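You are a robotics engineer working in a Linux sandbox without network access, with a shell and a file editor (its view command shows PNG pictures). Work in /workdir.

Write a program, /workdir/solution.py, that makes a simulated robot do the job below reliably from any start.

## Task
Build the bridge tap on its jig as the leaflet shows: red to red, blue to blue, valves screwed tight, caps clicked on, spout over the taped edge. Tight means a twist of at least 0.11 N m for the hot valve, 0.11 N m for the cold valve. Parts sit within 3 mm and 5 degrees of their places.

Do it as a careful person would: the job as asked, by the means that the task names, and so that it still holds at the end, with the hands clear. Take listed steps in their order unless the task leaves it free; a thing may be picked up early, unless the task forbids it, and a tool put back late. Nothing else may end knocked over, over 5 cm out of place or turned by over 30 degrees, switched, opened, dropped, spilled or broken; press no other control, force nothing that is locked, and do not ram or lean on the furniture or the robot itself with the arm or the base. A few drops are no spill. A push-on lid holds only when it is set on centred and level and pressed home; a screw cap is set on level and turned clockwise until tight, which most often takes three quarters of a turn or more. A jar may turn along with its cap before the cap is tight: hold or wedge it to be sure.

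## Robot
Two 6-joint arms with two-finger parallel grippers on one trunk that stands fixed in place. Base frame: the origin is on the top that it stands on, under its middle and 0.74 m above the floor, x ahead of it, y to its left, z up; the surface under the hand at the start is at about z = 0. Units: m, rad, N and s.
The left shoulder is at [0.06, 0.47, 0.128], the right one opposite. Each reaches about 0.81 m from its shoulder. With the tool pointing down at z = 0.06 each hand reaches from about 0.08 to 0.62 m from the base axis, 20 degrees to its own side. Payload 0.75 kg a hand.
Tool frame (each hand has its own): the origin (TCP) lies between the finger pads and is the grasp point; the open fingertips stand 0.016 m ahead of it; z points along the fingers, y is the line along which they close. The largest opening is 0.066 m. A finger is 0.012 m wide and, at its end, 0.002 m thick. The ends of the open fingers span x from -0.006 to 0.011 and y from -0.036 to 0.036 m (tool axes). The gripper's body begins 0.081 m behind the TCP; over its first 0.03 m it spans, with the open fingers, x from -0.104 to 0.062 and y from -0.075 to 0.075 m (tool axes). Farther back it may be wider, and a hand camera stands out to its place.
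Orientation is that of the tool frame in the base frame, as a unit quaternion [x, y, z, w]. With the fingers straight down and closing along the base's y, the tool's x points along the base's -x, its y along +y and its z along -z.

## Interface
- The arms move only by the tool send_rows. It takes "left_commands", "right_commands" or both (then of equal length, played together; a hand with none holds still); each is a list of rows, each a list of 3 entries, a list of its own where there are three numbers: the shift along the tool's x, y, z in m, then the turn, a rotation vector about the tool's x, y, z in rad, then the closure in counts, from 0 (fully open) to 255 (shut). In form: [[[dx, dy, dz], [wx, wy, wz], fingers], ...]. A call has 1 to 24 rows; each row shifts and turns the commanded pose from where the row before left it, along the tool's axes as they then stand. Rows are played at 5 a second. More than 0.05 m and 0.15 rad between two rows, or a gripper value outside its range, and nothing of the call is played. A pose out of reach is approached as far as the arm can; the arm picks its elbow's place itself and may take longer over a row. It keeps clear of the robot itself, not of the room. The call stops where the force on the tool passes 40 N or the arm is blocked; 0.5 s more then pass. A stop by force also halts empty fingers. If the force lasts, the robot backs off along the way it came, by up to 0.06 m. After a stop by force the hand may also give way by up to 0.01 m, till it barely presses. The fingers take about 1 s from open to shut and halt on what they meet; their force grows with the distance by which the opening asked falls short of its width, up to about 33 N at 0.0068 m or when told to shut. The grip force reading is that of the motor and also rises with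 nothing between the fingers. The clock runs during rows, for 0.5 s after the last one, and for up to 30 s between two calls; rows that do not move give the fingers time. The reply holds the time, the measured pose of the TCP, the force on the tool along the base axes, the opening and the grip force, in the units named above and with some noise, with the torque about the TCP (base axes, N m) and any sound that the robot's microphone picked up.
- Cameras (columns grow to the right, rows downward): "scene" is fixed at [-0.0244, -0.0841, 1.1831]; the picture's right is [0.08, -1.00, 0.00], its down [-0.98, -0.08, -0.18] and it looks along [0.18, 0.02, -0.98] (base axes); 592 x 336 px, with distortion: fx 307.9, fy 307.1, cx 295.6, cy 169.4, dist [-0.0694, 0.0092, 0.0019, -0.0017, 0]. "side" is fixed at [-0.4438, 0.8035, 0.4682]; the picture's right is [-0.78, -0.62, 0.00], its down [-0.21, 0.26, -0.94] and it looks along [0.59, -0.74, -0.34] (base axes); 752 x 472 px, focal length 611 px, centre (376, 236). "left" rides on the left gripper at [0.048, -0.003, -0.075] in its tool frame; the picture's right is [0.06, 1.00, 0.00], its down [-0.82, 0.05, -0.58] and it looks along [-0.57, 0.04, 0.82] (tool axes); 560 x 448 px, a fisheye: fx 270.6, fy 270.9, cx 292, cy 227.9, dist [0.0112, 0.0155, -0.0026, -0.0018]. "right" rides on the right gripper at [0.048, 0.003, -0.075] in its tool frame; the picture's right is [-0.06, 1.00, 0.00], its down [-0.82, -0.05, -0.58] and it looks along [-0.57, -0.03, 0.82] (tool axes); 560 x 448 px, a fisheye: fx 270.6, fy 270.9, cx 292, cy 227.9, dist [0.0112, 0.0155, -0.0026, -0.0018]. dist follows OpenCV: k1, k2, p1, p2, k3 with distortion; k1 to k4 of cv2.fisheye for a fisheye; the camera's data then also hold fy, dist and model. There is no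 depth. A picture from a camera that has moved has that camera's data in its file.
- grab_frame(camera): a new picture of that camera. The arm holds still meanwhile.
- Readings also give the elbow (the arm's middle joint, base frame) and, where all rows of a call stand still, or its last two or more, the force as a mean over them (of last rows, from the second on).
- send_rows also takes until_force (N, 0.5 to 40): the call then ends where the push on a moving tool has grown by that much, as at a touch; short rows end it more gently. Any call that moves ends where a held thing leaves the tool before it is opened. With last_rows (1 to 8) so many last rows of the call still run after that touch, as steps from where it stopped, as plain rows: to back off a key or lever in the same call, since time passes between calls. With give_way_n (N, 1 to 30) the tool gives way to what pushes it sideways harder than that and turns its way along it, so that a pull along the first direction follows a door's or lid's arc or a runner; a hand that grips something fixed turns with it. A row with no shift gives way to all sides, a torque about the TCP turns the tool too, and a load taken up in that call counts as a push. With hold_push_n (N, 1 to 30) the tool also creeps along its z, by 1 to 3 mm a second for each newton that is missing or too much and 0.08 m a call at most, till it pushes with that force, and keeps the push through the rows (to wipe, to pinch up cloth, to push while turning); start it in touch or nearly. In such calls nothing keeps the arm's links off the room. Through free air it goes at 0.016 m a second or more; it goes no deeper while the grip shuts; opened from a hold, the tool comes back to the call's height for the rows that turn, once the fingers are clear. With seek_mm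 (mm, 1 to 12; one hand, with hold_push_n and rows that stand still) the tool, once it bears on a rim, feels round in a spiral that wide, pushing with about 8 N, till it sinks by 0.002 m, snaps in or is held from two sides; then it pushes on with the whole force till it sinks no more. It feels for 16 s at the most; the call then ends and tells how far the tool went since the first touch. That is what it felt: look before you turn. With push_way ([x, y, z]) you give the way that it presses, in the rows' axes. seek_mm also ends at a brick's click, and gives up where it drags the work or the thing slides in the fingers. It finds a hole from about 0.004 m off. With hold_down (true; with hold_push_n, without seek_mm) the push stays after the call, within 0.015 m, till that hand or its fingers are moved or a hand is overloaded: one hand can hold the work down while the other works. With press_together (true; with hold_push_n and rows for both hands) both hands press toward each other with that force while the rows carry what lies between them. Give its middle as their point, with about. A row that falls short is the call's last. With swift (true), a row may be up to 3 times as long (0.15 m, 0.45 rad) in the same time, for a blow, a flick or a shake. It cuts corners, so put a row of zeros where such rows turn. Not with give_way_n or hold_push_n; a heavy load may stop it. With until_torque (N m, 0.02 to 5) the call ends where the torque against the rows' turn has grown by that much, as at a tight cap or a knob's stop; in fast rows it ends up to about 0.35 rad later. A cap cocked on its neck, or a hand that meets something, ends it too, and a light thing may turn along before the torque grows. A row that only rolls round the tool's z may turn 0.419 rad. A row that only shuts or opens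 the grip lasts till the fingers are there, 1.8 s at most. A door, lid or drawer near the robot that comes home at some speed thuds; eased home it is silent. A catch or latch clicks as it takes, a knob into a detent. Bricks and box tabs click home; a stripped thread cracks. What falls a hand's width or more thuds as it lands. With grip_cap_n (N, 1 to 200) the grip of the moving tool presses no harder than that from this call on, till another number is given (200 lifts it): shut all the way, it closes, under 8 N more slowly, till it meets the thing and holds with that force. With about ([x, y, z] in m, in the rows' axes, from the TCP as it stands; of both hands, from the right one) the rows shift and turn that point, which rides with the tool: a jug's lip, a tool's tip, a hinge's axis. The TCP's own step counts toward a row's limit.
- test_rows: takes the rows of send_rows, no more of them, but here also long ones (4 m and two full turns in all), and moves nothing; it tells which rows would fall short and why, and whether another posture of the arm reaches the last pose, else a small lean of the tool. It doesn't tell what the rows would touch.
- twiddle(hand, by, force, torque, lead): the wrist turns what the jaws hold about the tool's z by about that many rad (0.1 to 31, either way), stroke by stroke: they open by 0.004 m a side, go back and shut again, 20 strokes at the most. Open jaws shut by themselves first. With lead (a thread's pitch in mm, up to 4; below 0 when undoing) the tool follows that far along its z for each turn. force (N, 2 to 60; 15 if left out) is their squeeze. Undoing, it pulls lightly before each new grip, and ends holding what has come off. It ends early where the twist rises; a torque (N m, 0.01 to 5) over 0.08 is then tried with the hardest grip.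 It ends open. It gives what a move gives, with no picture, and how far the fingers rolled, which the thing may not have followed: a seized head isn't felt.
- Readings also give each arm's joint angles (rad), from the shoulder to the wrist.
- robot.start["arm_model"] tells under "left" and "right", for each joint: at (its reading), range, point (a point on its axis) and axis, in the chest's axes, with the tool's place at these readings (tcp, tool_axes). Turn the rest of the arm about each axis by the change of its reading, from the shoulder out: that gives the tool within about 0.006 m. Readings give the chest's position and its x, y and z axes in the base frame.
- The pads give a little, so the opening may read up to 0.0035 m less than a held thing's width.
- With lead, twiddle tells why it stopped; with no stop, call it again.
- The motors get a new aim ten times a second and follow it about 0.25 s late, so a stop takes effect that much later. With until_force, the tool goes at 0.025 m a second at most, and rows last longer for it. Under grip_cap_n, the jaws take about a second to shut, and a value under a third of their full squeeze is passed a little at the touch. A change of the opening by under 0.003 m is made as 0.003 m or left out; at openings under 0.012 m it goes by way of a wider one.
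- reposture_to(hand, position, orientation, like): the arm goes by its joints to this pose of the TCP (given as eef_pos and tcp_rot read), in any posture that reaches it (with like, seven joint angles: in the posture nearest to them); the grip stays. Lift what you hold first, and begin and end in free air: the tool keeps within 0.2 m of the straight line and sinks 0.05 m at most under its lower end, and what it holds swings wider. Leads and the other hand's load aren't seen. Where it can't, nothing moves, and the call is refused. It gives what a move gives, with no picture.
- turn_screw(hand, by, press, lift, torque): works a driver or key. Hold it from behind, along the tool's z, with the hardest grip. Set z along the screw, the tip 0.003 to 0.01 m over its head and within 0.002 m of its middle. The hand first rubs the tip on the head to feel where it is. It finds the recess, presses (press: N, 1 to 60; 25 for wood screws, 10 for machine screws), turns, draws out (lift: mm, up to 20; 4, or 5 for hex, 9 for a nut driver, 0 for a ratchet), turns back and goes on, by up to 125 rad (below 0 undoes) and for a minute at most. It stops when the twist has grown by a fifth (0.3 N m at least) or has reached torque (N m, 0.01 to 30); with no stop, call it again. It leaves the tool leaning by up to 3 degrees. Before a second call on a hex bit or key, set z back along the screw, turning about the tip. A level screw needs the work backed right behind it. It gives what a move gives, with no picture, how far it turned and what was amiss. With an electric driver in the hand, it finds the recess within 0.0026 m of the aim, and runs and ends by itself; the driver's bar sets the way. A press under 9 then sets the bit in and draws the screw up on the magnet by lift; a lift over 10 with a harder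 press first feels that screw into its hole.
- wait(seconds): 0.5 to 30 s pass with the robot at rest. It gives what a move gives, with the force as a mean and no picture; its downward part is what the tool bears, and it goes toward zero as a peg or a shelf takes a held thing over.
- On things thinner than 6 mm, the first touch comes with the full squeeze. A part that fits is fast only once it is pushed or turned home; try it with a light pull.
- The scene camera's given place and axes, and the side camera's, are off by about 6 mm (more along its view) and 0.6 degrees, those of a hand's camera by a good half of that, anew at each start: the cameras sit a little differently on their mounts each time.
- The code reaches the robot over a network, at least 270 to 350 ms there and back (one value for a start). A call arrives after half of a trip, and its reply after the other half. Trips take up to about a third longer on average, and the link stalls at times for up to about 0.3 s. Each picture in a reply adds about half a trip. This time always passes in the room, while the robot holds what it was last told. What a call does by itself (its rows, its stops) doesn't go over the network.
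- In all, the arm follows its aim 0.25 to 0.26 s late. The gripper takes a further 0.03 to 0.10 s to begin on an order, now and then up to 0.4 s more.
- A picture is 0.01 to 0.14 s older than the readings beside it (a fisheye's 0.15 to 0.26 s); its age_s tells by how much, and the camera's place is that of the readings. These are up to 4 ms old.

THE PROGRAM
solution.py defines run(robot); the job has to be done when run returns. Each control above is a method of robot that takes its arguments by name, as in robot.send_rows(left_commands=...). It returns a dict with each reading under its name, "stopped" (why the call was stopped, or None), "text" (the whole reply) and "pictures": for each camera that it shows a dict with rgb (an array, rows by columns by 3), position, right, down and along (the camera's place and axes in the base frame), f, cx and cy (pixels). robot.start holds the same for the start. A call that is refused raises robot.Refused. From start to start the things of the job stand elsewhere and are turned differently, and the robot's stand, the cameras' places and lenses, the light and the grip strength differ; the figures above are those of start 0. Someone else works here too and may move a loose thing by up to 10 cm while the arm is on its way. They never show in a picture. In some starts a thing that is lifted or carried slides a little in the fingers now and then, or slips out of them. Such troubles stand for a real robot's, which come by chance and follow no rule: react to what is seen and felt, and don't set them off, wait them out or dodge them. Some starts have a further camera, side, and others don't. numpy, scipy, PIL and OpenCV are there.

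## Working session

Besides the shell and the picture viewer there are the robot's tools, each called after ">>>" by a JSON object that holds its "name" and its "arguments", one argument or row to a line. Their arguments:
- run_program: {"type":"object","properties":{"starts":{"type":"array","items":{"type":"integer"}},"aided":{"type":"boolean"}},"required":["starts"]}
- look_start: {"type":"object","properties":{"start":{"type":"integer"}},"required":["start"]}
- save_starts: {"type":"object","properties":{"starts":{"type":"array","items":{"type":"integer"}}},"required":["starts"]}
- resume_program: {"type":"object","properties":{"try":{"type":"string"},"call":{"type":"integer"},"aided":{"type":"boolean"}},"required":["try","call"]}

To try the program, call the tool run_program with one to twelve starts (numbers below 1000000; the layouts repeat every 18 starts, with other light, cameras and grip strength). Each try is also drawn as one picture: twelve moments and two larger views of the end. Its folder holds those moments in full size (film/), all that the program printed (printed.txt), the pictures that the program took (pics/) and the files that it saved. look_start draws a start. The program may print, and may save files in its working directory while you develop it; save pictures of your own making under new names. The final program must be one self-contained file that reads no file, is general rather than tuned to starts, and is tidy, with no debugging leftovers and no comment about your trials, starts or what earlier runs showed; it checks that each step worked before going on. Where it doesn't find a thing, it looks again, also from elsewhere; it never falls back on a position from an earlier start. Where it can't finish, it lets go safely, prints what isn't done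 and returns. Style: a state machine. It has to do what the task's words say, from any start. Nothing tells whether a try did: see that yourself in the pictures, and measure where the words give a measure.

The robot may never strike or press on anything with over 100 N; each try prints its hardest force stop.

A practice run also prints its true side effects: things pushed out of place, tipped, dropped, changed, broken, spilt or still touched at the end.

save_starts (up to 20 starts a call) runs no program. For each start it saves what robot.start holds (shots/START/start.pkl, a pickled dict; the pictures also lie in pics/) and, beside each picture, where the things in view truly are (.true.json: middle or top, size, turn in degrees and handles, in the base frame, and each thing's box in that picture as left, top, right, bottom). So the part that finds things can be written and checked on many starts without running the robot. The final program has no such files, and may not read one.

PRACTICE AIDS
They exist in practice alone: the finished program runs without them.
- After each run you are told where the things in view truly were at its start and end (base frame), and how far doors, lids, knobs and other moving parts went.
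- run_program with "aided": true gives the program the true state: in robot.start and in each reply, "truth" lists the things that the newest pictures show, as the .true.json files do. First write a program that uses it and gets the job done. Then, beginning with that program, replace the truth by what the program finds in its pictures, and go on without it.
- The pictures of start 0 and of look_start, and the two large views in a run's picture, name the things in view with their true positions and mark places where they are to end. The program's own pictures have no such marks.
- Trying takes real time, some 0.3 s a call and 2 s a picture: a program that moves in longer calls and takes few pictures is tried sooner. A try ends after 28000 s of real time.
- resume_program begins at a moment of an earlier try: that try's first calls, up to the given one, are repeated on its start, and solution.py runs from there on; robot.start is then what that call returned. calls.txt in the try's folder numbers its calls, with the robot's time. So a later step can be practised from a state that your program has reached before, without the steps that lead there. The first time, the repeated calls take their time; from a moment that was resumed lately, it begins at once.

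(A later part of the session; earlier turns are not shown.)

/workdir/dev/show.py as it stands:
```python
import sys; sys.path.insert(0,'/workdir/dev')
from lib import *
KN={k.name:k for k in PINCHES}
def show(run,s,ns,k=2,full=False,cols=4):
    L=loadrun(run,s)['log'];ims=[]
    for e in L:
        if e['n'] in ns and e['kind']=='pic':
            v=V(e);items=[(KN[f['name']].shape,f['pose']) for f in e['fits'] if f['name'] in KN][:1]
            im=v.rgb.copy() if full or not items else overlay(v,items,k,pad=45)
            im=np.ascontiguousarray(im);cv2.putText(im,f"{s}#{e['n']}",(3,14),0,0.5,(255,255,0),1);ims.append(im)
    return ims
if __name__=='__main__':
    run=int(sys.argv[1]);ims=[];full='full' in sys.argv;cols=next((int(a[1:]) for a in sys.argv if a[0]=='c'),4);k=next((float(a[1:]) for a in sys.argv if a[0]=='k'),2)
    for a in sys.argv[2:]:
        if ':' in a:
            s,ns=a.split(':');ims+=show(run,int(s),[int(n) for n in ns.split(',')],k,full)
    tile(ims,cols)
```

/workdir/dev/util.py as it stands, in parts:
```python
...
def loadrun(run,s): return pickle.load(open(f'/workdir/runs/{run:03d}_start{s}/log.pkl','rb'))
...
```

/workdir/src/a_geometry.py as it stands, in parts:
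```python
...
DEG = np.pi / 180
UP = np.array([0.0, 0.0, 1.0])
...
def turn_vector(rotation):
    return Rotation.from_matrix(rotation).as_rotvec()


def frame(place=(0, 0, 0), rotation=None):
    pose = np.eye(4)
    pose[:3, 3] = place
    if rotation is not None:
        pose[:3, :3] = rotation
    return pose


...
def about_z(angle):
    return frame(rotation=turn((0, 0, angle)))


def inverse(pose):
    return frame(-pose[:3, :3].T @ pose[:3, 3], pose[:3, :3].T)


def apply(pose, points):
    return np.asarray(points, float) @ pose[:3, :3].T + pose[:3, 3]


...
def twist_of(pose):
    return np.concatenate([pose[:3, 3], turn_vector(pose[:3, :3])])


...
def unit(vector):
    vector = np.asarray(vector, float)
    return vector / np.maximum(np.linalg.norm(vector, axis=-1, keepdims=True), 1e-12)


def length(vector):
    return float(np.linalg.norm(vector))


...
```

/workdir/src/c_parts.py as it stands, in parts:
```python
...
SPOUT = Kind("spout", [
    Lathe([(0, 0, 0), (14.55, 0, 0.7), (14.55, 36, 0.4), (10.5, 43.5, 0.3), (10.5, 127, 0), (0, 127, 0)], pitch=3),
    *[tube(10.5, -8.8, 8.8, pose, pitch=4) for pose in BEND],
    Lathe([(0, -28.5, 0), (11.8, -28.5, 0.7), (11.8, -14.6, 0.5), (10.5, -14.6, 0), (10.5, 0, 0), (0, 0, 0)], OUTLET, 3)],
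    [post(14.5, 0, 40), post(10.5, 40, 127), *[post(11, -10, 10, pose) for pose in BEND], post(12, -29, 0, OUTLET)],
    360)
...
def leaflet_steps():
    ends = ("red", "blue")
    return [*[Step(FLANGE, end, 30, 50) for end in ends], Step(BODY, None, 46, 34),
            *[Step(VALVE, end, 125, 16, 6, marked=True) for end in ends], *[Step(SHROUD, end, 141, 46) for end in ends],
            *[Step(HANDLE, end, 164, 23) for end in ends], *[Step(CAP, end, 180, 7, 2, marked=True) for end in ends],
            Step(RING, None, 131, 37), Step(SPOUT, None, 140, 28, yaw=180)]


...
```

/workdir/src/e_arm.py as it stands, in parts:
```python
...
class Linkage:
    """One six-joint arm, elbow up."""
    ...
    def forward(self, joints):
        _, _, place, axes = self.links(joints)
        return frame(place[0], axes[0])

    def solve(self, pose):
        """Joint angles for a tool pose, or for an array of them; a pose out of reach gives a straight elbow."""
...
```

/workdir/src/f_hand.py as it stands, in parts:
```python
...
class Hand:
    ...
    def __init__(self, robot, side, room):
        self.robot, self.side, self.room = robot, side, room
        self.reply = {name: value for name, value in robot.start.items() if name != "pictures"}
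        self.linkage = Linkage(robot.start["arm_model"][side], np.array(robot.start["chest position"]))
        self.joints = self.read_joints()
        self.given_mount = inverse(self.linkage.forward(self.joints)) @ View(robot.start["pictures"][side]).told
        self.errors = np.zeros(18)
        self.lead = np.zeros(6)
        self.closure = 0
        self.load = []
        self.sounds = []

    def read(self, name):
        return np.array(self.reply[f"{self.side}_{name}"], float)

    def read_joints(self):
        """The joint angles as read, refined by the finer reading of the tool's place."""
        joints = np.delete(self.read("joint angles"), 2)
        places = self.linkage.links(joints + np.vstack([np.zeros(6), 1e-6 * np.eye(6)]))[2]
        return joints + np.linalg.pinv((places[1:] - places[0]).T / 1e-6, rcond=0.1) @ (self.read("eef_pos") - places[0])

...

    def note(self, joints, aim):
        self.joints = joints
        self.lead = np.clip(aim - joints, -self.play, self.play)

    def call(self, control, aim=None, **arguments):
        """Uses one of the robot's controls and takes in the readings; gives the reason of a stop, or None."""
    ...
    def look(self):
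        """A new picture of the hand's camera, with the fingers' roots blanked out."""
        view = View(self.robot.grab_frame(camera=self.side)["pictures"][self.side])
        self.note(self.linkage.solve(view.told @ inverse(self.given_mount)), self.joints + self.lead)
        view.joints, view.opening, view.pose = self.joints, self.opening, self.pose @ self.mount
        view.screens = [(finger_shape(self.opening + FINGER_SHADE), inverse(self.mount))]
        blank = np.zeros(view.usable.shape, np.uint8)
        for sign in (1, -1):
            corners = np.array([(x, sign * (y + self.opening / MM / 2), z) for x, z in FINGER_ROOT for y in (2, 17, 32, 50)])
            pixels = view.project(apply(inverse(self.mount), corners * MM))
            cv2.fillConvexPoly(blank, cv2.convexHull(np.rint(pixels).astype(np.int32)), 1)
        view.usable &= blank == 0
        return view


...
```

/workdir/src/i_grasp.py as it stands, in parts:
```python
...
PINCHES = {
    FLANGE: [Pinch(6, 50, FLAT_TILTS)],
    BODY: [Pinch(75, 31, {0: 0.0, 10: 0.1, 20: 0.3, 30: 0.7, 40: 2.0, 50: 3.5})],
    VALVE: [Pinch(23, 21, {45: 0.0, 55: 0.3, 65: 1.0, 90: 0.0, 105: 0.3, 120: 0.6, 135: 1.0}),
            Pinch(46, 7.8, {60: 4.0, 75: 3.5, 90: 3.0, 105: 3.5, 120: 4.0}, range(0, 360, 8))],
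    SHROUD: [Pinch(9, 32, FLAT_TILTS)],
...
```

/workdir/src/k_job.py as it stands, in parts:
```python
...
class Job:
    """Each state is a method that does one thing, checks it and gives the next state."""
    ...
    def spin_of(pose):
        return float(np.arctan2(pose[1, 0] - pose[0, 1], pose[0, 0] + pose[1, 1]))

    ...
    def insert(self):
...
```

View /workdir/my/a.png

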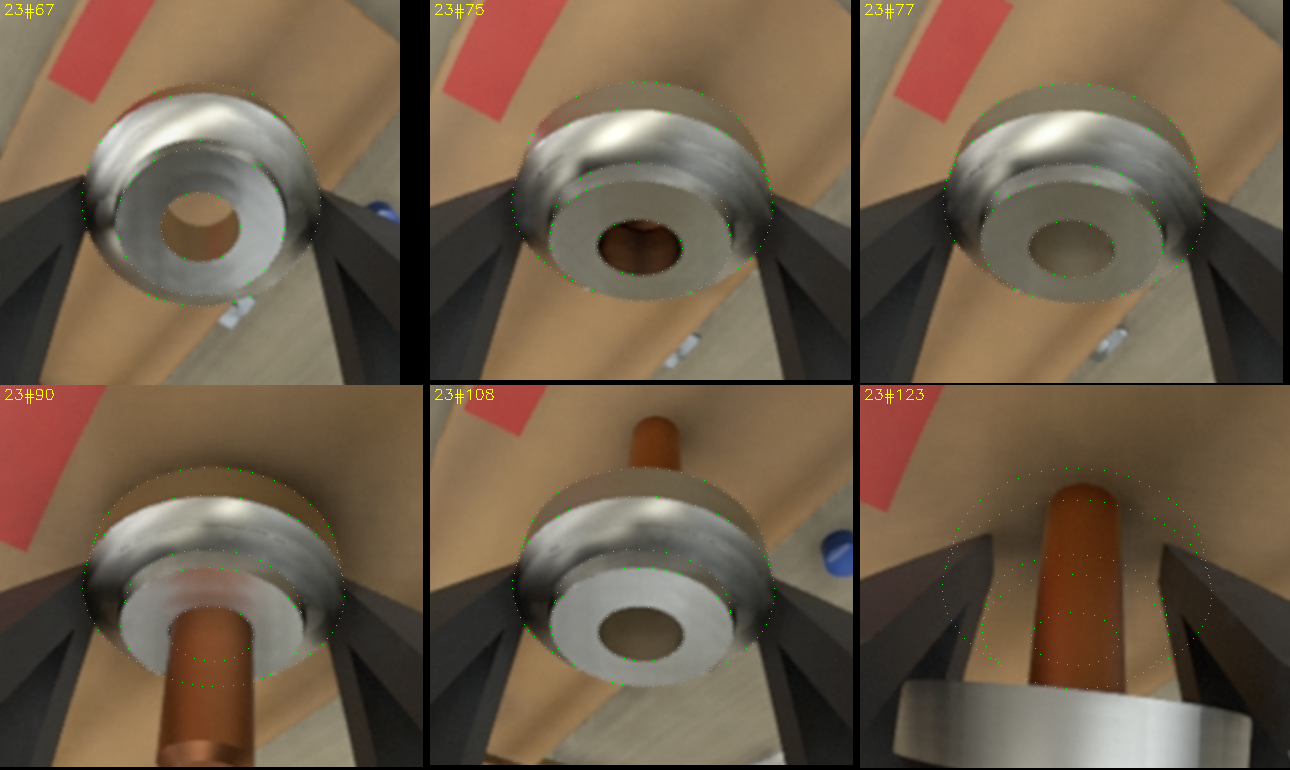

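```bash
cd /workdir && cat > dev/t16.py <<'E'
import sys; sys.path.insert(0,'/workdir/dev')
from lib import *
NAMES={'base flange':['base flange'],'tap body':['tap body'],'valve':['hot valve','cold valve'],'valve shroud':['valve shroud'],'cross handle':['cross handle'],'index cap':['red index cap','blue index cap'],'bearing ring':['bearing ring'],'spout':['swan-neck spout']}
JIGS={21:(.29,.1),26:(.29,0),34:(.34,0),23:(.34,0),25:(.29,-.05),27:(.34,0),28:(.29,.05),32:(.34,.1)}
R={}
for s in JIGS:
    L=loadrun(12,s)['log'];jx,jy=JIGS[s]
    for i,e in enumerate(L[:-1]):
        if e['tag'].startswith('align') and L[i+1]['tag'].startswith('enter'):
            st=e['tag'].split(':')[1];k=st.split(' (')[0];y=jy+(0.09 if 'red' in st else -0.09 if 'blue' in st else 0)
            out=[]
            h='left' if 'left_commands' in L[i+1]['kw'] else 'right'
            Rr=Rotation.from_quat(L[i+1]['r'][h+'_tcp_rot']).as_matrix();ah=unit((Rr[:,0]+Rr[:,2])*[1,1,0]);sd=np.cross(UP,ah)
            for e2 in (e,L[i+1]):
                T=[t for t in e2['truth'] if t['name'] in NAMES[k] and np.hypot(t['centre'][0]-jx,t['centre'][1]-y)<0.07]
                if not T: out.append(None);continue
                t=max(T,key=lambda t:t['centre'][2]);d=np.array([t['centre'][0]-jx+(0.057 if k=='spout' else 0),t['centre'][1]-y,0])*1e3
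                out.append((d@ah,d@sd,t['tilt']))
            if None in out: continue
            R.setdefault(k,[]).append((s,h,*out[0],*out[1]))
for k,v in R.items():
    print(k)
    print('   ',' | '.join('%d%s %.1f %.1f %d > %.1f %.1f %d'%(x[0],x[1][0],*x[2:]) for x in v))
    a=np.array([x[2:] for x in v]);print('    mean',a.mean(0).round(1),'sd',a.std(0).round(1))
E
python3 dev/t16.py
```

```text
base flange
    21l 0.7 0.7 1 > 0.0 0.0 2 | 21l 1.4 0.3 1 > -0.0 0.0 2 | 26l 0.0 0.0 1 > 0.0 0.0 1 | 26r 1.4 -0.3 1 > 0.0 0.0 2 | 34l 0.0 0.0 1 > 0.0 0.0 2 | 34l -0.2 -1.0 1 > -0.2 -1.0 1 | 23l -1.6 1.2 0 > -2.2 0.4 7 | 23l -0.8 0.6 1 > -1.5 1.3 1 | 23l 0.0 0.0 1 > 0.0 0.0 1 | 23l -1.4 -0.1 1 > -2.8 -0.2 3 | 25l 0.5 0.9 1 > 0.0 -0.0 2 | 25l 0.3 0.9 1 > 0.0 0.0 1 | 27l 0.0 0.0 1 > 0.0 0.0 2 | 27r 1.4 -0.3 1 > 1.4 -0.3 1 | 28l 0.8 -0.6 1 > 0.0 0.0 1 | 28l -0.0 0.0 1 > -0.0 0.0 2 | 32l -0.7 0.7 1 > 0.0 0.0 2 | 32l -0.0 0.0 1 > -0.0 0.0 1
    mean [ 0.1  0.2  0.9 -0.3  0.   1.9] sd [0.8 0.6 0.2 0.9 0.4 1.4]
tap body
    21l 0.1 2.2 1 > 0.0 0.0 1 | 26l 1.4 -0.3 0 > 0.5 -0.8 1 | 34l -1.0 -0.2 1 > -2.2 0.6 2 | 34l -0.7 -1.2 1 > -2.2 0.5 2 | 25l 0.8 0.5 0 > -1.6 2.5 0 | 27l 0.8 0.6 0 > -2.6 1.8 0 | 28l 0.0 0.0 1 > -1.2 0.7 1 | 32l 0.5 0.9 1 > -1.4 -0.3 0
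    mean [ 0.2  0.3  0.6 -1.3  0.6  0.9] sd [0.8 0.9 0.5 1.  1.  0.8]
valve
    26l 0.9 0.5 2 > -0.5 0.9 2 | 26r -0.7 -1.2 1 > -0.7 -1.2 1 | 34r -0.5 -0.9 0 > -0.5 -0.9 1 | 34r -1.4 0.2 2 > -0.6 0.8 2 | 25r -1.0 2.0 1 > -0.8 0.6 0 | 25l -0.1 2.2 1 > 0.4 1.4 2 | 27r -0.9 0.4 0 > -0.5 1.3 0 | 27r 2.5 1.9 1 > 0.8 -0.6 0 | 28r -0.5 -0.9 1 > 0.4 -1.4 1 | 28r 0.7 0.7 0 > -0.0 0.0 0 | 32r -2.8 0.4 1 > -2.2 -0.4 2 | 32r -0.0 -2.0 1 > -0.0 -1.0 1
    mean [-0.3  0.3  0.9 -0.3 -0.   1. ] sd [1.3 1.3 0.6 0.7 1.  0.8]
valve shroud
    26l 0.0 0.0 2 > 0.0 0.0 2 | 26r 1.4 -0.4 1 > 1.4 -0.4 1 | 34l -0.3 -0.9 2 > -1.6 -1.6 2 | 34r 0.0 0.0 1 > 1.3 -0.4 2 | 25l -0.3 1.4 2 > -0.3 1.4 2 | 25r 0.0 0.0 2 > 0.0 0.0 2 | 27l 0.0 0.0 2 > -2.2 0.5 2 | 27r 1.4 -0.3 2 > 0.0 0.0 2 | 28l -0.6 -0.8 3 > -0.6 -0.8 3 | 28r -3.1 -0.7 2 > -4.8 -1.7 1 | 32l 0.0 0.0 1 > 0.0 0.0 1 | 32l 1.4 0.3 1 > 2.5 2.0 2
    mean [-0.  -0.1  1.8 -0.4 -0.1  1.8] sd [1.1 0.6 0.6 1.8 1.  0.6]
cross handle
    25r 0.6 0.8 1 > 0.6 0.8 1 | 25r 1.4 0.1 1 > 1.4 0.1 0 | 25r 0.0 0.0 1 > 0.0 0.0 1 | 27l -0.2 1.4 1 > -0.8 0.6 2 | 27r 1.4 0.1 1 > 1.4 0.1 1 | 28l 0.7 -0.7 1 > 1.4 -0.1 1 | 28r -0.7 -0.7 0 > 0.0 0.0 3 | 32l 0.7 0.7 3 > 0.0 0.0 2
    mean [0.5 0.2 1.1 0.5 0.2 1.4] sd [0.7 0.7 0.8 0.8 0.3 0.9]
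index cap
    25r 0.6 -0.8 1 > -0.8 -0.6 1 | 25r 0.8 0.5 0 > 0.0 0.0 2 | 27r 1.4 -0.2 1 > 0.6 -0.8 1 | 27r 2.2 0.5 1 > 0.0 0.0 1 | 27r 0.0 0.0 1 > 0.0 0.0 1 | 28l 0.8 -0.6 1 > 0.8 -0.6 1 | 28r -0.8 -0.5 1 > 0.0 0.0 1
    mean [ 0.7 -0.2  0.9  0.1 -0.3  1.1] sd [0.9 0.5 0.3 0.5 0.3 0.3]
bearing ring
    25l -0.9 0.5 1 > 0.0 0.0 1 | 27l -0.5 1.3 0 > 0.4 0.9 0 | 28l 0.8 -0.6 0 > 1.6 -1.1 1
    mean [-0.2  0.4  0.3  0.7 -0.1  0.7] sd [0.7 0.8 0.5 0.7 0.8 0.5]
spout
    25r -3.7 1.8 1 > -2.7 -1.6 1 | 27r -3.5 -1.0 1 > -2.8 -0.3 1 | 28r -2.6 -4.7 1 > -2.3 -1.9 1
    mean [-3.2 -1.3  1.  -2.6 -1.3  1. ] sd [0.5 2.7 0.  0.2 0.7 0. ]
```

```bash
cd /workdir && cat > dev/t17.py <<'E'
import sys; sys.path.insert(0,'/workdir/dev')
from lib import *
NAMES={'base flange':['base flange'],'tap body':['tap body'],'valve':['hot valve','cold valve'],'valve shroud':['valve shroud'],'cross handle':['cross handle'],'index cap':['red index cap','blue index cap'],'bearing ring':['bearing ring'],'spout':['swan-neck spout']}
JIGS={21:(.29,.1),26:(.29,0),34:(.34,0),23:(.34,0),25:(.29,-.05),27:(.34,0),28:(.29,.05),32:(.34,.1)}
KN={k.name:k for k in PINCHES};ST={s.name:s for s in leaflet_steps()}
R={}
for s in JIGS:
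    D=loadrun(12,s);L=D['log'];jx,jy=JIGS[s]
    for i,e in enumerate(L[:-1]):
        if e['tag'].startswith('align') and e['kind']=='pic' and len(e['fits'])==2:
            st=ST[e['tag'].split(':')[1]];k=st.kind
            if k is SPOUT: continue
            rel=inverse(e['fits'][1]['pose'])@e['fits'][0]['pose'];c=apply(rel,k.middle)
            T=[t for t in e['truth'] if t['name'] in NAMES[k.name]]
            t=min(T,key=lambda t:length(np.array(t['centre'])-c-[jx,jy,0]));tr=np.array(t['centre'])-[jx,jy,0]
            Rr=(e['pose']@inverse(e['mount']))[:3,:3];ah=unit((Rr[:,0]+Rr[:,2])*[1,1,0]);sd=np.cross(UP,ah)
            d=(c-tr)*1e3
            # motion error: predicted displacement vs true displacement up to the end of align
            j=i
            while L[j+1]['tag'].startswith('align'): j+=1
            m=[np.nan]*3
            if j>i:
                h=e['cam'];q=np.delete(L[j]['r'][h+'_joint angles'],2);lk=Linkage({'point':[0,[0.06,0.47*(1 if h=='left' else -1),0]],'axis':[[0,0,-1 if h=='left' else 1]]},np.array([0,0,0.128]))
                pre=L[i-1] if L[i-1]['kind']!='pic' else L[i-2]
                def P(r): return frame(r[h+'_eef_pos'],Rotation.from_quat(r[h+'_tcp_rot']).as_matrix())
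                held=e['mount']@e['fits'][0]['pose']
                mv=apply(P(L[j]['r'])@held,k.middle)-apply(P(pre['r'])@held,k.middle)
                t2=min([t for t in L[j]['truth'] if t['name'] in NAMES[k.name]],key=lambda u:length(np.array(u['centre'])-t['centre']))
                m=(mv-(np.array(t2['centre'])-t['centre']))*1e3
            R.setdefault(k.name,[]).append((s,e['n'],d@ah,d@sd,d[2],m@ah,m@sd,m[2]))
for k,v in R.items():
    print(k)
    print('   ',' | '.join('%d#%d %.1f %.1f %.1f'%x[:5] for x in v))
    a=np.array([x[2:] for x in v]);print('    vision mean',np.nanmean(a,0)[:3].round(1),'sd',np.nanstd(a,0)[:3].round(1),' motion',np.nanmean(a,0)[3:].round(1),'sd',np.nanstd(a,0)[3:].round(1))
E
python3 dev/t17.py
```

```text
base flange
    21#67 -0.2 0.2 0.2 | 21#89 -0.5 -0.2 0.6 | 26#70 -0.2 -0.0 -0.4 | 26#97 0.2 0.3 -0.3 | 34#69 -0.0 0.2 0.6 | 34#91 0.3 0.5 0.5 | 23#67 0.2 0.1 -0.1 | 23#77 0.2 0.2 0.1 | 23#92 0.1 0.2 0.2 | 23#108 -0.1 -0.3 -0.4 | 25#68 -0.2 0.2 0.0 | 25#92 0.1 0.6 0.3 | 27#66 0.3 -0.3 0.5 | 27#93 0.3 0.0 -0.1 | 28#69 0.1 0.4 0.2 | 28#94 -0.4 -0.2 -0.3 | 32#72 -0.0 0.2 0.2 | 32#95 -0.0 0.4 0.4
    vision mean [0.  0.1 0.1] sd [0.2 0.3 0.3]  motion [ 0.  -0.1 -0.2] sd [0.5 0.6 0.6]
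tap body
    21#112 -0.4 0.4 0.1 | 26#138 -0.0 0.5 -0.2 | 34#118 0.4 0.2 7.1 | 34#136 0.9 -0.3 0.3 | 25#117 0.3 0.2 -0.4 | 27#120 0.2 0.2 0.3 | 28#122 0.1 0.3 -0.2 | 32#121 -0.5 -0.1 0.1
    vision mean [0.1 0.2 0.9] sd [0.4 0.2 2.3]  motion [-0.3 -0.1 -0.4] sd [0.4 0.3 0.5]
valve
    26#183 -0.0 -0.2 -0.2 | 26#251 0.0 0.0 -0.1 | 34#186 0.9 -0.0 -0.7 | 34#259 0.7 -0.3 -0.5 | 25#145 1.3 0.4 -0.5 | 25#206 -0.1 -0.3 0.7 | 27#150 0.3 -0.3 -0.2 | 27#219 0.1 0.3 -0.2 | 28#147 0.1 -0.6 -0.4 | 28#217 -0.8 0.2 0.4 | 32#149 0.3 0.2 -0.3 | 32#208 0.3 -0.4 1.0
    vision mean [ 0.3 -0.1 -0.1] sd [0.5 0.3 0.5]  motion [0.1 0.2 0.1] sd [0.5 0.5 0.4]
valve shroud
    26#312 0.0 0.7 1.3 | 26#339 0.3 -0.3 -0.1 | 34#320 0.7 -0.2 0.5 | 34#349 0.6 0.3 0.8 | 25#267 0.8 -0.0 1.2 | 25#293 0.2 -0.2 2.0 | 27#283 0.4 1.0 0.8 | 27#308 -0.2 0.0 0.5 | 28#291 0.3 0.2 2.1 | 28#316 1.2 0.0 0.4 | 32#275 -0.2 0.1 0.2 | 32#301 0.4 0.1 0.1
    vision mean [0.4 0.1 0.8] sd [0.4 0.4 0.7]  motion [0.2 0.  0.1] sd [0.7 0.2 0.4]
cross handle
    25#323 -0.4 -0.1 0.3 | 25#332 -0.2 0.1 0.3 | 25#360 0.4 -0.2 0.6 | 27#352 1.2 0.1 0.7 | 27#376 -0.5 0.2 0.1 | 28#348 -0.3 1.0 0.3 | 28#412 0.8 -0.1 0.1 | 32#347 0.2 0.2 -0.2
    vision mean [0.2 0.2 0.3] sd [0.6 0.4 0.3]  motion [-0.2 -0.5 -0.2] sd [0.3 0.3 0.4]
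index cap
    25#387 0.8 -0.4 1.9 | 25#415 0.4 -0.5 1.7 | 27#400 0.5 -0.1 1.0 | 27#411 0.1 -0.1 0.7 | 27#438 0.9 -1.3 0.6 | 28#454 0.1 0.1 1.6 | 28#474 0.4 0.1 -0.3
    vision mean [ 0.5 -0.3  1. ] sd [0.3 0.4 0.7]  motion [-0.  -0.1 -0.1] sd [0.5 0.4 0.3]
bearing ring
    25#442 0.3 -0.2 0.5 | 27#461 0.0 0.3 -0.3 | 28#497 -0.3 0.7 -0.3
    vision mean [ 0.   0.3 -0. ] sd [0.2 0.4 0.4]  motion [ 0.2 -0.1  0. ] sd [0.2 0.3 0.6]
```

```bash
cd /workdir && cat > dev/t18.py <<'E'
import sys; sys.path.insert(0,'/workdir/dev')
from lib import *
ST={s.name:s for s in leaflet_steps()}
for s,n,J in ((23,67,(.34,0)),(28,316,(.29,.05)),(32,149,(.34,.1)),(27,219,(.34,0))):
    D=loadrun(12,s);L=D['log'];i=next(i for i,e in enumerate(L) if e['n']==n);e=L[i];st=ST[e['tag'].split(':')[1]];h=e['cam']
    rel=inverse(e['fits'][1]['pose']@st.seat)@e['fits'][0]['pose'];print(s,n,'rel',rel[:3,3]*1e3,turn_vector(rel[:3,:3]@about_z(-Job.spin_of(rel))[:3,:3])/DEG,'jig',twist_of(e['pose']@e['fits'][1]['pose'])*[1e3,1e3,1e3,57.3,57.3,57.3])
    print('  pic tool',(e['pose']@inverse(e['mount']))[:3,3]*1e3,'q',e['joints'])
    for f in L[i-1:i+5]:
        T=[(t['centre'],t['tilt']) for t in f['truth'] if t['name'].endswith(st.kind.name) and t['centre'][2]>st.seat[2,3]+0.02]
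        print('  ',f['n'],f['tag'][:5],f['r'][h+'_eef_pos'] if 'r' in f else '',np.delete(f['r'][h+'_joint angles'],2) if 'r' in f else '',T[-1:])
E
python3 dev/t18.py
```

```text
23 67 rel [-1.157 -0.921 73.904] [-0.487  0.017  0.   ] jig [343.723   0.286   0.243  -0.025  -0.022  -0.023]
  pic tool [344.8    86.017 122.762] q [ 0.906  0.437  1.299  0.07   1.425 -0.108]
   66 bring [0.34, 0.0909, 0.1264] [ 0.906  0.435  1.304  0.068  1.429 -0.108] [([0.338, 0.089, 0.112], 0)]
   67 align   [([0.339, 0.089, 0.112], 0)]
   68 align [0.3419, 0.0914, 0.1073] [ 0.904  0.452  1.337  0.063  1.381 -0.112] [([0.34, 0.09, 0.093], 1)]
   69 align [0.3418, 0.09, 0.1072] [ 0.904  0.454  1.337  0.07   1.377 -0.11 ] [([0.34, 0.088, 0.093], 0)]
   70 enter [0.3429, 0.0896, 0.0985] [ 0.904  0.473  1.333  0.066  1.374 -0.11 ] [([0.341, 0.088, 0.085], 7)]
   71 inser [0.3438, 0.0878, 0.0904] [ 0.904  0.469  1.367  0.068  1.318 -0.11 ] [([0.341, 0.088, 0.082], 19)]
28 316 rel [-0.659 -2.804 70.937] [ 1.052  0.34  -0.   ] jig [291.141  49.633  -0.094   0.015  -0.189  -0.508]
  pic tool [289.457 -43.297 234.441] q [ 1.096  0.328  1.121 -0.016  1.5    0.097]
   315 bring [0.2866, -0.036, 0.2334] [ 1.096  0.326  1.126 -0.017  1.492  0.098] [([0.29, -0.041, 0.223], 1)]
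   316 align   [([0.29, -0.042, 0.223], 1)]
   317 align [0.2875, -0.032, 0.2135] [ 1.103  0.349  1.152 -0.031  1.461  0.098] [([0.291, -0.037, 0.203], 1)]
   318 align [0.2874, -0.032, 0.2134] [ 1.103  0.349  1.152 -0.031  1.461  0.098] [([0.291, -0.037, 0.203], 1)]
   319 align [0.2863, -0.0346, 0.2121] [ 1.103  0.353  1.15  -0.03   1.478  0.098] [([0.29, -0.04, 0.202], 2)]
   320 align [0.2875, -0.0325, 0.2134] [ 1.105  0.353  1.148 -0.031  1.47   0.098] [([0.291, -0.038, 0.203], 1)]
32 149 rel [-2.027 -1.814 36.692] [-2.083 -1.684  0.   ] jig [337.813  98.854   0.329  -0.035  -0.012   0.175]
  pic tool [329.762 181.026 195.614] q [ 1.211  0.715  0.879 -0.266  0.613  0.23 ]
   148 bring [0.3368, 0.1785, 0.1947] [ 1.21   0.724  0.86  -0.26   0.62   0.223] [([0.337, 0.189, 0.193], 2)]
   149 align   [([0.337, 0.189, 0.193], 2)]
   150 align [0.3409, 0.1789, 0.1801] [ 1.197  0.724  0.918 -0.246  0.539  0.246] [([0.34, 0.189, 0.179], 1)]
   151 align [0.3387, 0.1777, 0.1774] [ 1.197  0.726  0.916 -0.225  0.555  0.239] [([0.338, 0.188, 0.175], 1)]
   152 enter [0.3399, 0.1783, 0.1664] [ 1.196  0.726  0.963 -0.239  0.492  0.248] [([0.339, 0.188, 0.164], 2)]
   153 inser [0.3402, 0.1779, 0.1632] [ 1.194  0.723  0.983 -0.251  0.466  0.26 ] [([0.34, 0.19, 0.162], 0)]
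27 219 rel [-0.598 -4.074 36.846] [0.249 0.621 0.   ] jig [336.174  -2.48    0.072   0.006  -0.083  -0.125]
  pic tool [ 336.364 -102.138  198.138] q [ 0.632  0.141  1.693  0.829  1.112 -1.441]
   218 bring [0.3414, -0.098, 0.1992] [ 0.637  0.147  1.686  0.827  1.108 -1.435] [([0.34, -0.094, 0.193], 1)]
   219 align   [([0.34, -0.094, 0.193], 1)]
   220 align [0.342, -0.0935, 0.1839] [ 0.649  0.164  1.709  0.833  1.061 -1.452] [([0.34, -0.089, 0.178], 0)]
   221 align [0.3403, -0.0953, 0.1821] [ 0.649  0.166  1.71   0.824  1.072 -1.461] [([0.339, -0.091, 0.175], 1)]
   222 align [0.3401, -0.0965, 0.1805] [ 0.649  0.166  1.712  0.817  1.072 -1.47 ] [([0.338, -0.092, 0.174], 1)]
   223 align [0.3414, -0.0964, 0.18] [ 0.649  0.166  1.712  0.815  1.066 -1.452] [([0.34, -0.092, 0.174], 1)]
```

```bash
cd /workdir && cat > dev/t19.py <<'E'
import sys; sys.path.insert(0,'/workdir/dev')
from lib import *
for s in (23,28,32,27):
    D=loadrun(12,s);L=D['log'];A={'left':[],'right':[]}
    for i,e in enumerate(L):
        if e['kind']=='pic' and e['cam'] in A and L[i-1]['kind']!='pic':
            h=e['cam'];r=L[i-1]['r'];p=e['pic'];told=frame(p['position'],Rotation.from_matrix(np.array([p['right'],p['down'],p['along']]).T).as_matrix())
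            lk=Linkage({'point':[0,[0.06,0.47*(1 if h=='left' else -1),0]],'axis':[[0,0,-1 if h=='left' else 1]]},np.array([0,0,0.128]))
            P=frame(r[h+'_eef_pos'],Rotation.from_quat(r[h+'_tcp_rot']).as_matrix())
            m=inverse(P)@told
            A[h].append(np.r_[m[:3,3]*1e3,turn_vector(m[:3,:3])/DEG,(e['joints']-np.delete(r[h+'_joint angles'],2))*1e3])
    for h in A:
        a=np.array(A[h]);print(s,h,len(a),'mean',np.median(a,0).round(2),'\n      sd',a.std(0).round(2))
E
python3 dev/t19.py; cat start0/pics/000_left.json
```

```text
23 left 25 mean [ 47.56  -3.45 -74.79 -28.04 -26.43  83.58   0.86   1.7   -3.53   1.59  -0.06  -0.44] 
      sd [0.48 0.32 0.25 0.06 0.07 0.05 0.82 1.2  2.32 1.19 1.52 1.14]
23 right 12 mean [ 47.82   2.6  -73.61 -26.9  -28.49  90.21  -2.46  -1.75   2.47   1.05  -1.74  -2.23] 
      sd [0.39 0.51 0.23 0.06 0.08 0.04 1.52 2.04 3.68 2.   2.02 2.58]
28 left 44 mean [ 47.61  -2.18 -74.87 -28.1  -26.4   83.58  -2.01  -0.24  -1.33   1.97   1.23  -1.33] 
      sd [0.39 0.31 0.22 0.05 0.05 0.04 1.18 1.57 2.87 1.12 1.67 1.44]
28 right 46 mean [ 48.18   3.5  -73.7  -26.88 -28.5   90.17   0.39   0.6   -1.4    0.95  -0.15  -0.04] 
      sd [0.5  0.67 0.23 0.08 0.06 0.06 2.11 1.45 2.6  1.18 1.84 3.05]
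32 left 53 mean [ 48.78  -2.99 -75.08 -28.1  -26.5   83.7    1.99  -1.23   1.2   -1.23  -1.07   1.29] 
      sd [0.38 0.52 0.39 0.09 0.07 0.06 1.44 1.35 2.09 1.24 1.86 2.14]
32 right 17 mean [ 48.87   2.27 -73.83 -26.84 -28.58  90.23   0.98  -5.     6.95  -1.55  -0.83   0.99] 
      sd [0.93 0.72 0.34 0.06 0.07 0.04 1.25 2.39 5.28 2.47 3.32 3.11]
27 left 34 mean [ 48.91  -2.96 -75.21 -28.04 -26.5   83.58   1.36  -1.89   2.46   0.47  -1.57   1.48] 
      sd [0.45 0.54 0.32 0.07 0.06 0.05 1.56 1.55 2.85 1.   1.72 1.65]
27 right 47 mean [ 49.1    2.07 -73.52 -26.83 -28.5   90.22   0.13  -4.62   6.45   0.93  -0.85  -0.67] 
      sd [0.79 0.6  0.55 0.07 0.08 0.05 2.15 3.05 5.55 2.02 2.88 2.29]
{"position": [0.2258, 0.097, 0.3673], "right": [-0.0566, 0.9984, 0.01], "down": [0.8199, 0.0407, 0.571], "along": [0.5696, 0.0405, -0.8209], "f": 270.6, "cx": 292.0, "cy": 227.9, "fy": 270.9, "dist": [0.0112, 0.0155, -0.0026, -0.0018], "model": "fisheye", "age_s": 0.205}
```

```bash
cd /workdir && cat > dev/t19.py <<'E'
import sys; sys.path.insert(0,'/workdir/dev')
from lib import *
for s in (23,28,32,27):
    D=loadrun(12,s);L=D['log'];A={'left':[],'right':[]}
    for i,e in enumerate(L):
        if e['kind']=='pic' and e['cam'] in A and L[i-1]['kind']!='pic':
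            h=e['cam'];r=L[i-1]['r'];p=e['pic'];told=frame(p['position'],Rotation.from_matrix(np.array([p['right'],p['down'],p['along']]).T).as_matrix())
            lk=Linkage({'point':[0,[0.06,0.47*(1 if h=='left' else -1),0]],'axis':[[0,0,-1 if h=='left' else 1]]},np.array([0,0,0.128]))
            P=frame(r[h+'_eef_pos'],Rotation.from_quat(r[h+'_tcp_rot']).as_matrix());q=np.delete(r[h+'_joint angles'],2)
            A[h].append((P,told,q,lk.forward(q),e['n'],e['tag']))
    for h in A:
        for nm,k in(('eef',0),('fk',3)):
            M=np.vstack([np.hstack([a[1][:3,:3],np.eye(3)]) for a in A[h]]);b=np.concatenate([a[1][:3,3]-a[k][:3,3] for a in A[h]])*1e3
            x=np.linalg.lstsq(M,b,rcond=None)[0];res=(b-M@x).reshape(-1,3);print(s,h,nm,x.round(2),'res',res.std(0).round(2),np.median(np.abs(res),0).round(2))
        d=np.array([a[0][:3,3]-a[3][:3,3] for a in A[h]])*1e3;print('    eef-fk',d.mean(0).round(2),d.std(0).round(2))
E
python3 dev/t19.py
```

```text
23 left eef [  0.11   3.71 -88.76  -0.43  -0.77   0.07] res [0.26 0.19 0.22] [0.18 0.1  0.17]
23 left fk [  0.13   3.78 -88.69  -0.51  -0.86   0.3 ] res [0.27 0.27 0.37] [0.12 0.19 0.26]
    eef-fk [-0.   -0.13  0.22] [0.22 0.21 0.36]
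23 right eef [  0.11   3.55 -88.76   0.75   0.36  -0.94] res [0.19 0.13 0.15] [0.12 0.1  0.11]
23 right fk [  0.13   3.92 -88.72   0.75   0.27  -1.02] res [0.24 0.21 0.34] [0.24 0.12 0.17]
    eef-fk [0.12 0.01 0.18] [0.31 0.23 0.33]
28 left eef [  0.05   3.58 -88.57   0.81   0.26   0.33] res [0.16 0.16 0.2 ] [0.11 0.07 0.12]
28 left fk [ -0.     3.64 -88.58   0.87   0.19   0.42] res [0.28 0.3  0.31] [0.21 0.25 0.2 ]
    eef-fk [ 0.05 -0.12  0.14] [0.26 0.25 0.23]
28 right eef [  0.07   3.48 -88.61  -0.8    0.44  -0.8 ] res [0.16 0.23 0.15] [0.12 0.12 0.13]
28 right fk [  0.08   3.48 -88.64  -0.71   0.45  -0.72] res [0.29 0.26 0.27] [0.23 0.09 0.18]
    eef-fk [0.08 0.01 0.1 ] [0.26 0.2  0.31]
32 left eef [ -0.01   3.83 -88.86  -0.67   0.69   0.11] res [0.24 0.19 0.35] [0.11 0.15 0.14]
32 left fk [ -0.02   3.88 -88.81  -0.66   0.61   0.15] res [0.3  0.28 0.51] [0.21 0.18 0.25]
    eef-fk [ 0.05 -0.12  0.04] [0.24 0.26 0.38]
32 right eef [ -0.05   3.63 -88.7    0.23  -1.04  -1.17] res [0.09 0.16 0.28] [0.07 0.13 0.12]
32 right fk [  0.02   3.7  -88.8    0.45  -1.    -1.26] res [0.19 0.26 0.42] [0.15 0.17 0.34]
    eef-fk [0.16 0.02 0.02] [0.18 0.19 0.28]
27 left eef [ -0.04   3.48 -88.57  -0.89   0.74   0.57] res [0.14 0.22 0.27] [0.11 0.14 0.15]
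27 left fk [ -0.09   3.57 -88.84  -0.7    0.62   0.37] res [0.35 0.31 0.44] [0.25 0.18 0.3 ]
    eef-fk [ 0.07 -0.07  0.06] [0.36 0.24 0.35]
27 right eef [ -0.03   3.53 -88.59   0.12  -1.26  -1.31] res [0.17 0.22 0.24] [0.11 0.1  0.14]
27 right fk [ -0.04   3.63 -88.63   0.07  -1.18  -1.29] res [0.26 0.3  0.41] [0.14 0.25 0.35]
    eef-fk [-0.03  0.08  0.12] [0.25 0.31 0.34]
```

```bash
cd /workdir && python3 - <<'E'
import re
p='src/f_hand.py';s=open(p).read()
s=s.replace("""        self.note(self.linkage.solve(view.told @ inverse(self.given_mount)), self.joints + self.lead)
""","")
s=s.replace("""    def note(self, joints, aim):
        self.joints = joints
        self.lead = np.clip(aim - joints, -self.play, self.play)

""","")
s=s.replace("""        joints = self.read_joints()
        self.note(joints, joints if self.reply["stopped"] or "hold_push_n" in arguments else aim)
""","""        self.joints = self.read_joints()
        aim = self.joints if self.reply["stopped"] or "hold_push_n" in arguments else aim
        self.lead = np.clip(aim - self.joints, -self.play, self.play)
""")
open(p,'w').write(s)
E
grep -hE "fit cross handle" runs/012_start{26,34,32,28,25,27}/trace.txt | cut -c 1-100 | awk '{printf "%s:%s%s ",$1,$5,$8}'; echo; grep -A32 "plan:tap body" runs/012_start26/trace.txt | cut -c 1-250 | head -n 42; grep -B12 -A12 "TROUBLE the part has shifted" runs/012_start34/trace.txt | cut -c 1-250
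```

```text
#352:0.43d=[-1.3 #362:0.48d=[-1.3 #372:0.46d=[-1.1 #382:0.47d=[-1.3 #392:0.49d=[-1.2 #366:0.55d=[3. #382:0.53d=[ #399:0.57d=[2. #412:0.55d=[1.6 #428:0.49d=[2.3 #320:0.47d=[-0.9 #329:0.45d=[-0.7 #338:0.50d=[-1. #347:0.63d=[ #354:0.50d=[-0.1 #357:0.47d=[0.2 #357:0.48d=[ #357:0.24d=[-0.4 #357:0.16d=[-1.1 #360:0.47d=[-0.7 #370:0.44d=[-0.5 #380:0.49d=[-0.8 #390:0.44d=[-0.7 #400:0.47d=[-0.5 #339:0.63d=[ #348:0.61d=[ #354:0.51d=[-0.1 #357:0.50d=[0.6 #357:0.49d=[ #357:0.36d=[ #357:0.22d=[ #362:0.49d=[-1.9 #372:0.48d=[-1.7 #382:0.49d=[-1.9 #392:0.48d=[-1.7 #402:0.51d=[-2.2 #412:0.64d=[-0.1 #418:0.57d=[0.1 #421:0.49d=[-0.1 #421:0.50d=[-0.2 #421:0.23d=[-0.9 #421:0.15d=[-1.1 #311:0.59d=[ #323:0.70d=[2.7 #330:0.66d=[0. #332:0.66d=[0. #343:0.60d=[0. #346:0.58d=[ #346:0.58d=[-0.1 #346:0.20d=[ #346:0.19d=[ #350:0.58d=[-0.1 #360:0.65d=[0.9 #372:0.57d=[0.1 #375:0.60d=[ #375:0.60d=[ #375:0.24d=[-0.4 #375:0.18d=[ #321:0.56d=[-3.8 #333:0.63d=[ #343:0.56d=[-0.5 #352:0.70d=[ #360:0.59d=[-0. #363:0.57d=[ #363:0.56d=[-0. #363:0.20d=[-0.3 #363:0.14d=[-0.5 #368:0.56d=[-3.6 #376:0.66d=[ #385:0.55d=[-0. #388:0.63d=[-0.2 #388:0.62d=[-0.3 #388:0.24d=[ #388:0.17d=[-0.1 
[110 t=236] plan:tap body
  left tilt 10 price 0.5 final True w 31+15
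[110 t=236] approach:tap body
  #115 fit tap body 0.72 n=331 sur=0.7 d=[-2.  -1.9  0.1] r=[ 0.1 -0.1 -0.2]
[115 t=251] grasp:tap body
  settle 1x [ 0.9 -1.2 -3.4] [-0.8 -0.   1.6] [-0.1 -0.1  0. ]
  settle 1x [-1.7  1.  -1.3] [ 0.1  0.4 -1. ] [ 1.3 -0.5  0.1]
  width 31.9 F [ 0.   1.1 -2.7]
[121 t=262] bring:tap body
  #122 {} ['stopped in row 1 (left hand): the held thing left the tool'] F=[-1.0, 0.5, -2.3] w=0.0 z=0.1344
  TROUBLE the left arm did not arrive (stopped in row 1 (left hand): the held thing left the tool; the commanded pose is now the measured one)
[124 t=266] search:tap body
  SEARCH [('tap body', [0.385, 0.313, 0.061], [0.0, 0.122], 78.0, 0)]
[127 t=271] plan:tap body
  left tilt 10 price 0.5 final True w 31+15
[127 t=271] approach:tap body
  #130 fit tap body 0.74 n=329 sur=0.8 d=[-2.  -2.2  0.2] r=[ 0.1 -0.2 -0.1]
[130 t=278] grasp:tap body
  settle 1x [-0.1 -1.4 -1.3] [-0.1 -0.  -1.5] [0.5 0.4 0.5]
  settle 0x [-0.1 -0.6  0.6] [-0.1 -0.6  0.6] [ 0.  -0.3 -0.2]
  width 30.2 F [ 1.6 -1.1 -8. ]
[137 t=296] align:tap body
  #138 fit tap body 0.70 n=263 sur=1.2 d=[0.5 0.4 0.7] r=[ 0.1  0.3 -0.2]
  #138 fit assembly 0.72 n=176 sur=0.5 d=[0.  0.1 0.3] r=[-0. -0. -0.]
  settle 6x [ 1.7 -2.7 -0.5] [ 0.9 -0.   1.5] [ 0.2 -0.1  0.5]
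[145 t=307] enter:tap body
  settle 1x [ 0.9 -0.  12.5] [ 0.6 -0.6  5.4] [ 0.5  0.  -0.9]
  settle 1x [ 0.6 -0.6  4.4] [ 0.2 -0.2 -0.3] [1.  0.5 0.2]
  entered insert depth 6.3
[147 t=310] insert:tap body
  #149 {'hold_push_n': 5} [] F=[1.8, -4.9, 1.3] w=0.0302 z=0.1281
  #150 fit tap body 0.74 n=266 sur=0.3 d=[ 0.6 -0.1 -0.1] r=[-0.1 -0.5 -0.5]
  foot-seat [-0.3 -0.1 -0.2] lean 0.4
[152 t=318] check:tap body
  #153 fit assembly 0.66 n=179 sur=0.5 d=[-0.1  0.2  0.3] r=[ 0. -0.  0.]
  #153 fit tap body 0.73 n=335 sur=0.4 d=[-0.2 -0.1 -0.7] r=[-0.2 -0.3 -0.1]
  #153 fit tap body 0.43 n=345 sur=0.5 d=[-0.3  0.1 -0.6] r=[-0.1 -0.2 -0.1]
  #153 fit tap body 0.34 n=345 sur=0.7 d=[-0.2  0.1 -2.5] r=[-0.1 -0.3 -0.1]
  #153 fit tap body 0.30 n=342 sur=1.1 d=[-0.   0.6 -1.8] r=[ 0.5 -0.5 -0.1]
  #153 fit tap body 0.24 n=346 sur=0.9 d=[-0.2  0.5 -0.6] r=[ 0.2 -0.3 -0.2]
  #153 fit tap body 0.19 n=334 sur=0.6 d=[ 0.1  0.1 -1. ] r=[ 0.3  1.  -0.1]
  TRUTH tap body [290.   0. 107.] [0.046, 0.168] yaw -90.0 tilt 0 seen [-0.2 -0.1 -0.7 -0.2 -0.3 -0.1]
[117 t=264] align:tap body
  #118 fit tap body 0.41 n=401 sur=0.8 d=[1.7 0.9 1.1] r=[ 0.6 -0.3 -0.2]
  #118 fit assembly 0.78 n=531 sur=0.7 d=[ 0.5 -0.3 -0.2] r=[-0. -0. -0.]
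  settle 6x [-0.4  0.7 -3.7] [0.5 0.7 1.2] [ 0.2  0.3 -0.7]
[125 t=275] enter:tap body
  settle 1x [ 0.5  0.7 12.2] [0.4 0.1 4.3] [0.3 0.6 0.8]
  settle 1x [0.4 0.1 3.3] [-0.3 -0.1  1.8] [0.2 0.8 1.4]
  entered insert depth 4.2
[127 t=279] insert:tap body
  #130 {'hold_push_n': 5} [] F=[1.3, -5.0, -0.5] w=0.0306 z=0.1445
  #131 {'hold_push_n': 12} [] F=[-3.0, 0.1, 8.0] w=0.0306 z=0.1444
  #132 fit tap body 0.36 n=386 sur=1.6 d=[-1.8 -0.4  2.7] r=[0.1 1.3 0.6]
  TROUBLE the part has shifted in the fingers
[135 t=300] align:tap body
  #136 fit tap body 0.78 n=450 sur=3.2 d=[ 0.9 -0.2 -7.9] r=[-0.1 -0.7  0.6]
  #136 fit assembly 0.78 n=541 sur=0.4 d=[0.4 0.1 0.1] r=[ 0. -0. -0.]
  settle 6x [ 0.1  2.4 -4.1] [-0.9  2.2 -3.8] [ 0.4  1.  -1.1]
[143 t=311] enter:tap body
  settle 1x [-0.9  2.2  7.2] [ 0.8 -0.4 -2.3] [ 0.3  1.  -0.6]
  entered insert depth 9.3
[144 t=313] insert:tap body
  #146 {'hold_push_n': 5} [] F=[0.3, -8.4, 0.7] w=0.0306 z=0.1448
  #147 fit tap body 0.74 n=451 sur=0.2 d=[-0.  -0.3 -0.3] r=[-0.2  0.   0. ]
  foot-seat [-0.4  0.3  0.1] lean 0.2
[149 t=321] check:tap body
```

```bash
cd /workdir && python3 dev/show.py 12 26:352 34:366,382,428 32:320,370 28:362 25:311 c4 k2; grep -A40 -m1 "plan:cross handle" runs/012_start34/trace.txt | cut -c 1-200
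```

```text
[361 t=736] plan:cross handle (red)
  left tilt 30 price 2.9 final True w 21+15
[361 t=736] approach:cross handle (red)
  #366 fit cross handle 0.55 n=189 sur=0.5 d=[3.  0.  0.2] r=[-0.  -0.   0.1]
[366 t=754] grasp:cross handle (red)
  settle 2x [ 2.3  1.5 -4.4] [-1.1  1.2 -1.6] [ 0.7  1.  -0.6]
  settle 0x [ 0.5 -0.8 -1.2] [ 0.5 -0.8 -1.2] [-0.4 -0.2  0.2]
  #372 {} ['stopped in row 4 (left hand): the held thing left the tool'] F=[0.6, 0.6, -2.2] w=0.0 z=0.0712
  TROUBLE the part is not between the fingers
[374 t=768] search:cross handle (red)
  SEARCH [('cross handle', [0.242, -0.272, 0.008], [0.0, 0.016], -128.0, 0), ('cross handle', [0.245, -0.184, 0.008], [0.0, 0.016], 79.0, 0)]
[378 t=778] plan:cross handle (red)
  left tilt 30 price 2.8 final True w 21+15
[378 t=778] approach:cross handle (red)
  #382 fit cross handle 0.53 n=179 sur=0.4 d=[ 2.9 -0.2 -0.1] r=[-0.  -0.   0.2]
[382 t=790] grasp:cross handle (red)
  settle 2x [-0.3  1.8 -6.3] [-0.6  1.3 -1.8] [ 0.4  0.3 -0.2]
  settle 3x [-1.8 -3.   7.3] [-0.4  0.2  7. ] [-1.  -1.3  0.7]
  TROUBLE the part is not between the fingers
[392 t=806] search:cross handle (red)
  SEARCH [('cross handle', [0.242, -0.272, 0.008], [0.0, 0.016], -128.0, 0), ('cross handle', [0.259, -0.2, 0.008], [0.0, 0.016], 126.0, 0)]
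[396 t=817] plan:cross handle (red)
  right tilt 30f price 3.4 final True w 21+15
[396 t=817] approach:cross handle (red)
  #399 fit cross handle 0.57 n=173 sur=0.4 d=[2.  0.5 0.1] r=[ 0.   0.  -0.4]
[399 t=824] grasp:cross handle (red)
  settle 1x [ 1.  -0.4 -0.5] [0.  0.5 0.2] [-0.2  0.5 -0.1]
  settle 0x [-0.2  0.5  0.3] [-0.2  0.5  0.3] [0.1 0.3 0.1]
  TROUBLE the part is not between the fingers
[405 t=839] search:cross handle (red)
  SEARCH [('cross handle', [0.242, -0.272, 0.008], [0.0, 0.016], -128.0, 0), ('cross handle', [0.26, -0.199, 0.008], [0.0, 0.016], 126.0, 0)]
[408 t=845] plan:cross handle (red)
  right tilt 30f price 3.4 final True w 21+15
[408 t=845] approach:cross handle (red)
  #412 fit cross handle 0.55 n=188 sur=0.3 d=[1.6 0.8 0.1] r=[-0.  -0.  -0.2]
[412 t=858] grasp:cross handle (red)
  settle 2x [ 2.3 -2.4 -0.9] [-0.4  1.1  0.1] [ 0.3 -0.6 -0.1]
  settle 1x [-0.6 -1.5 -0.5] [ 0.3 -0.1 -0.4] [ 0.  -0.1  0.4]
  TROUBLE the part is not between the fingers
[420 t=876] search:cross handle (red)
  SEARCH [('cross handle', [0.242, -0.272, 0.008], [0.0, 0.016], -128.0, 0), ('cross handle', [0.258, -0.197, 0.008], [0.0, 0.016], 126.0, 0)]
```

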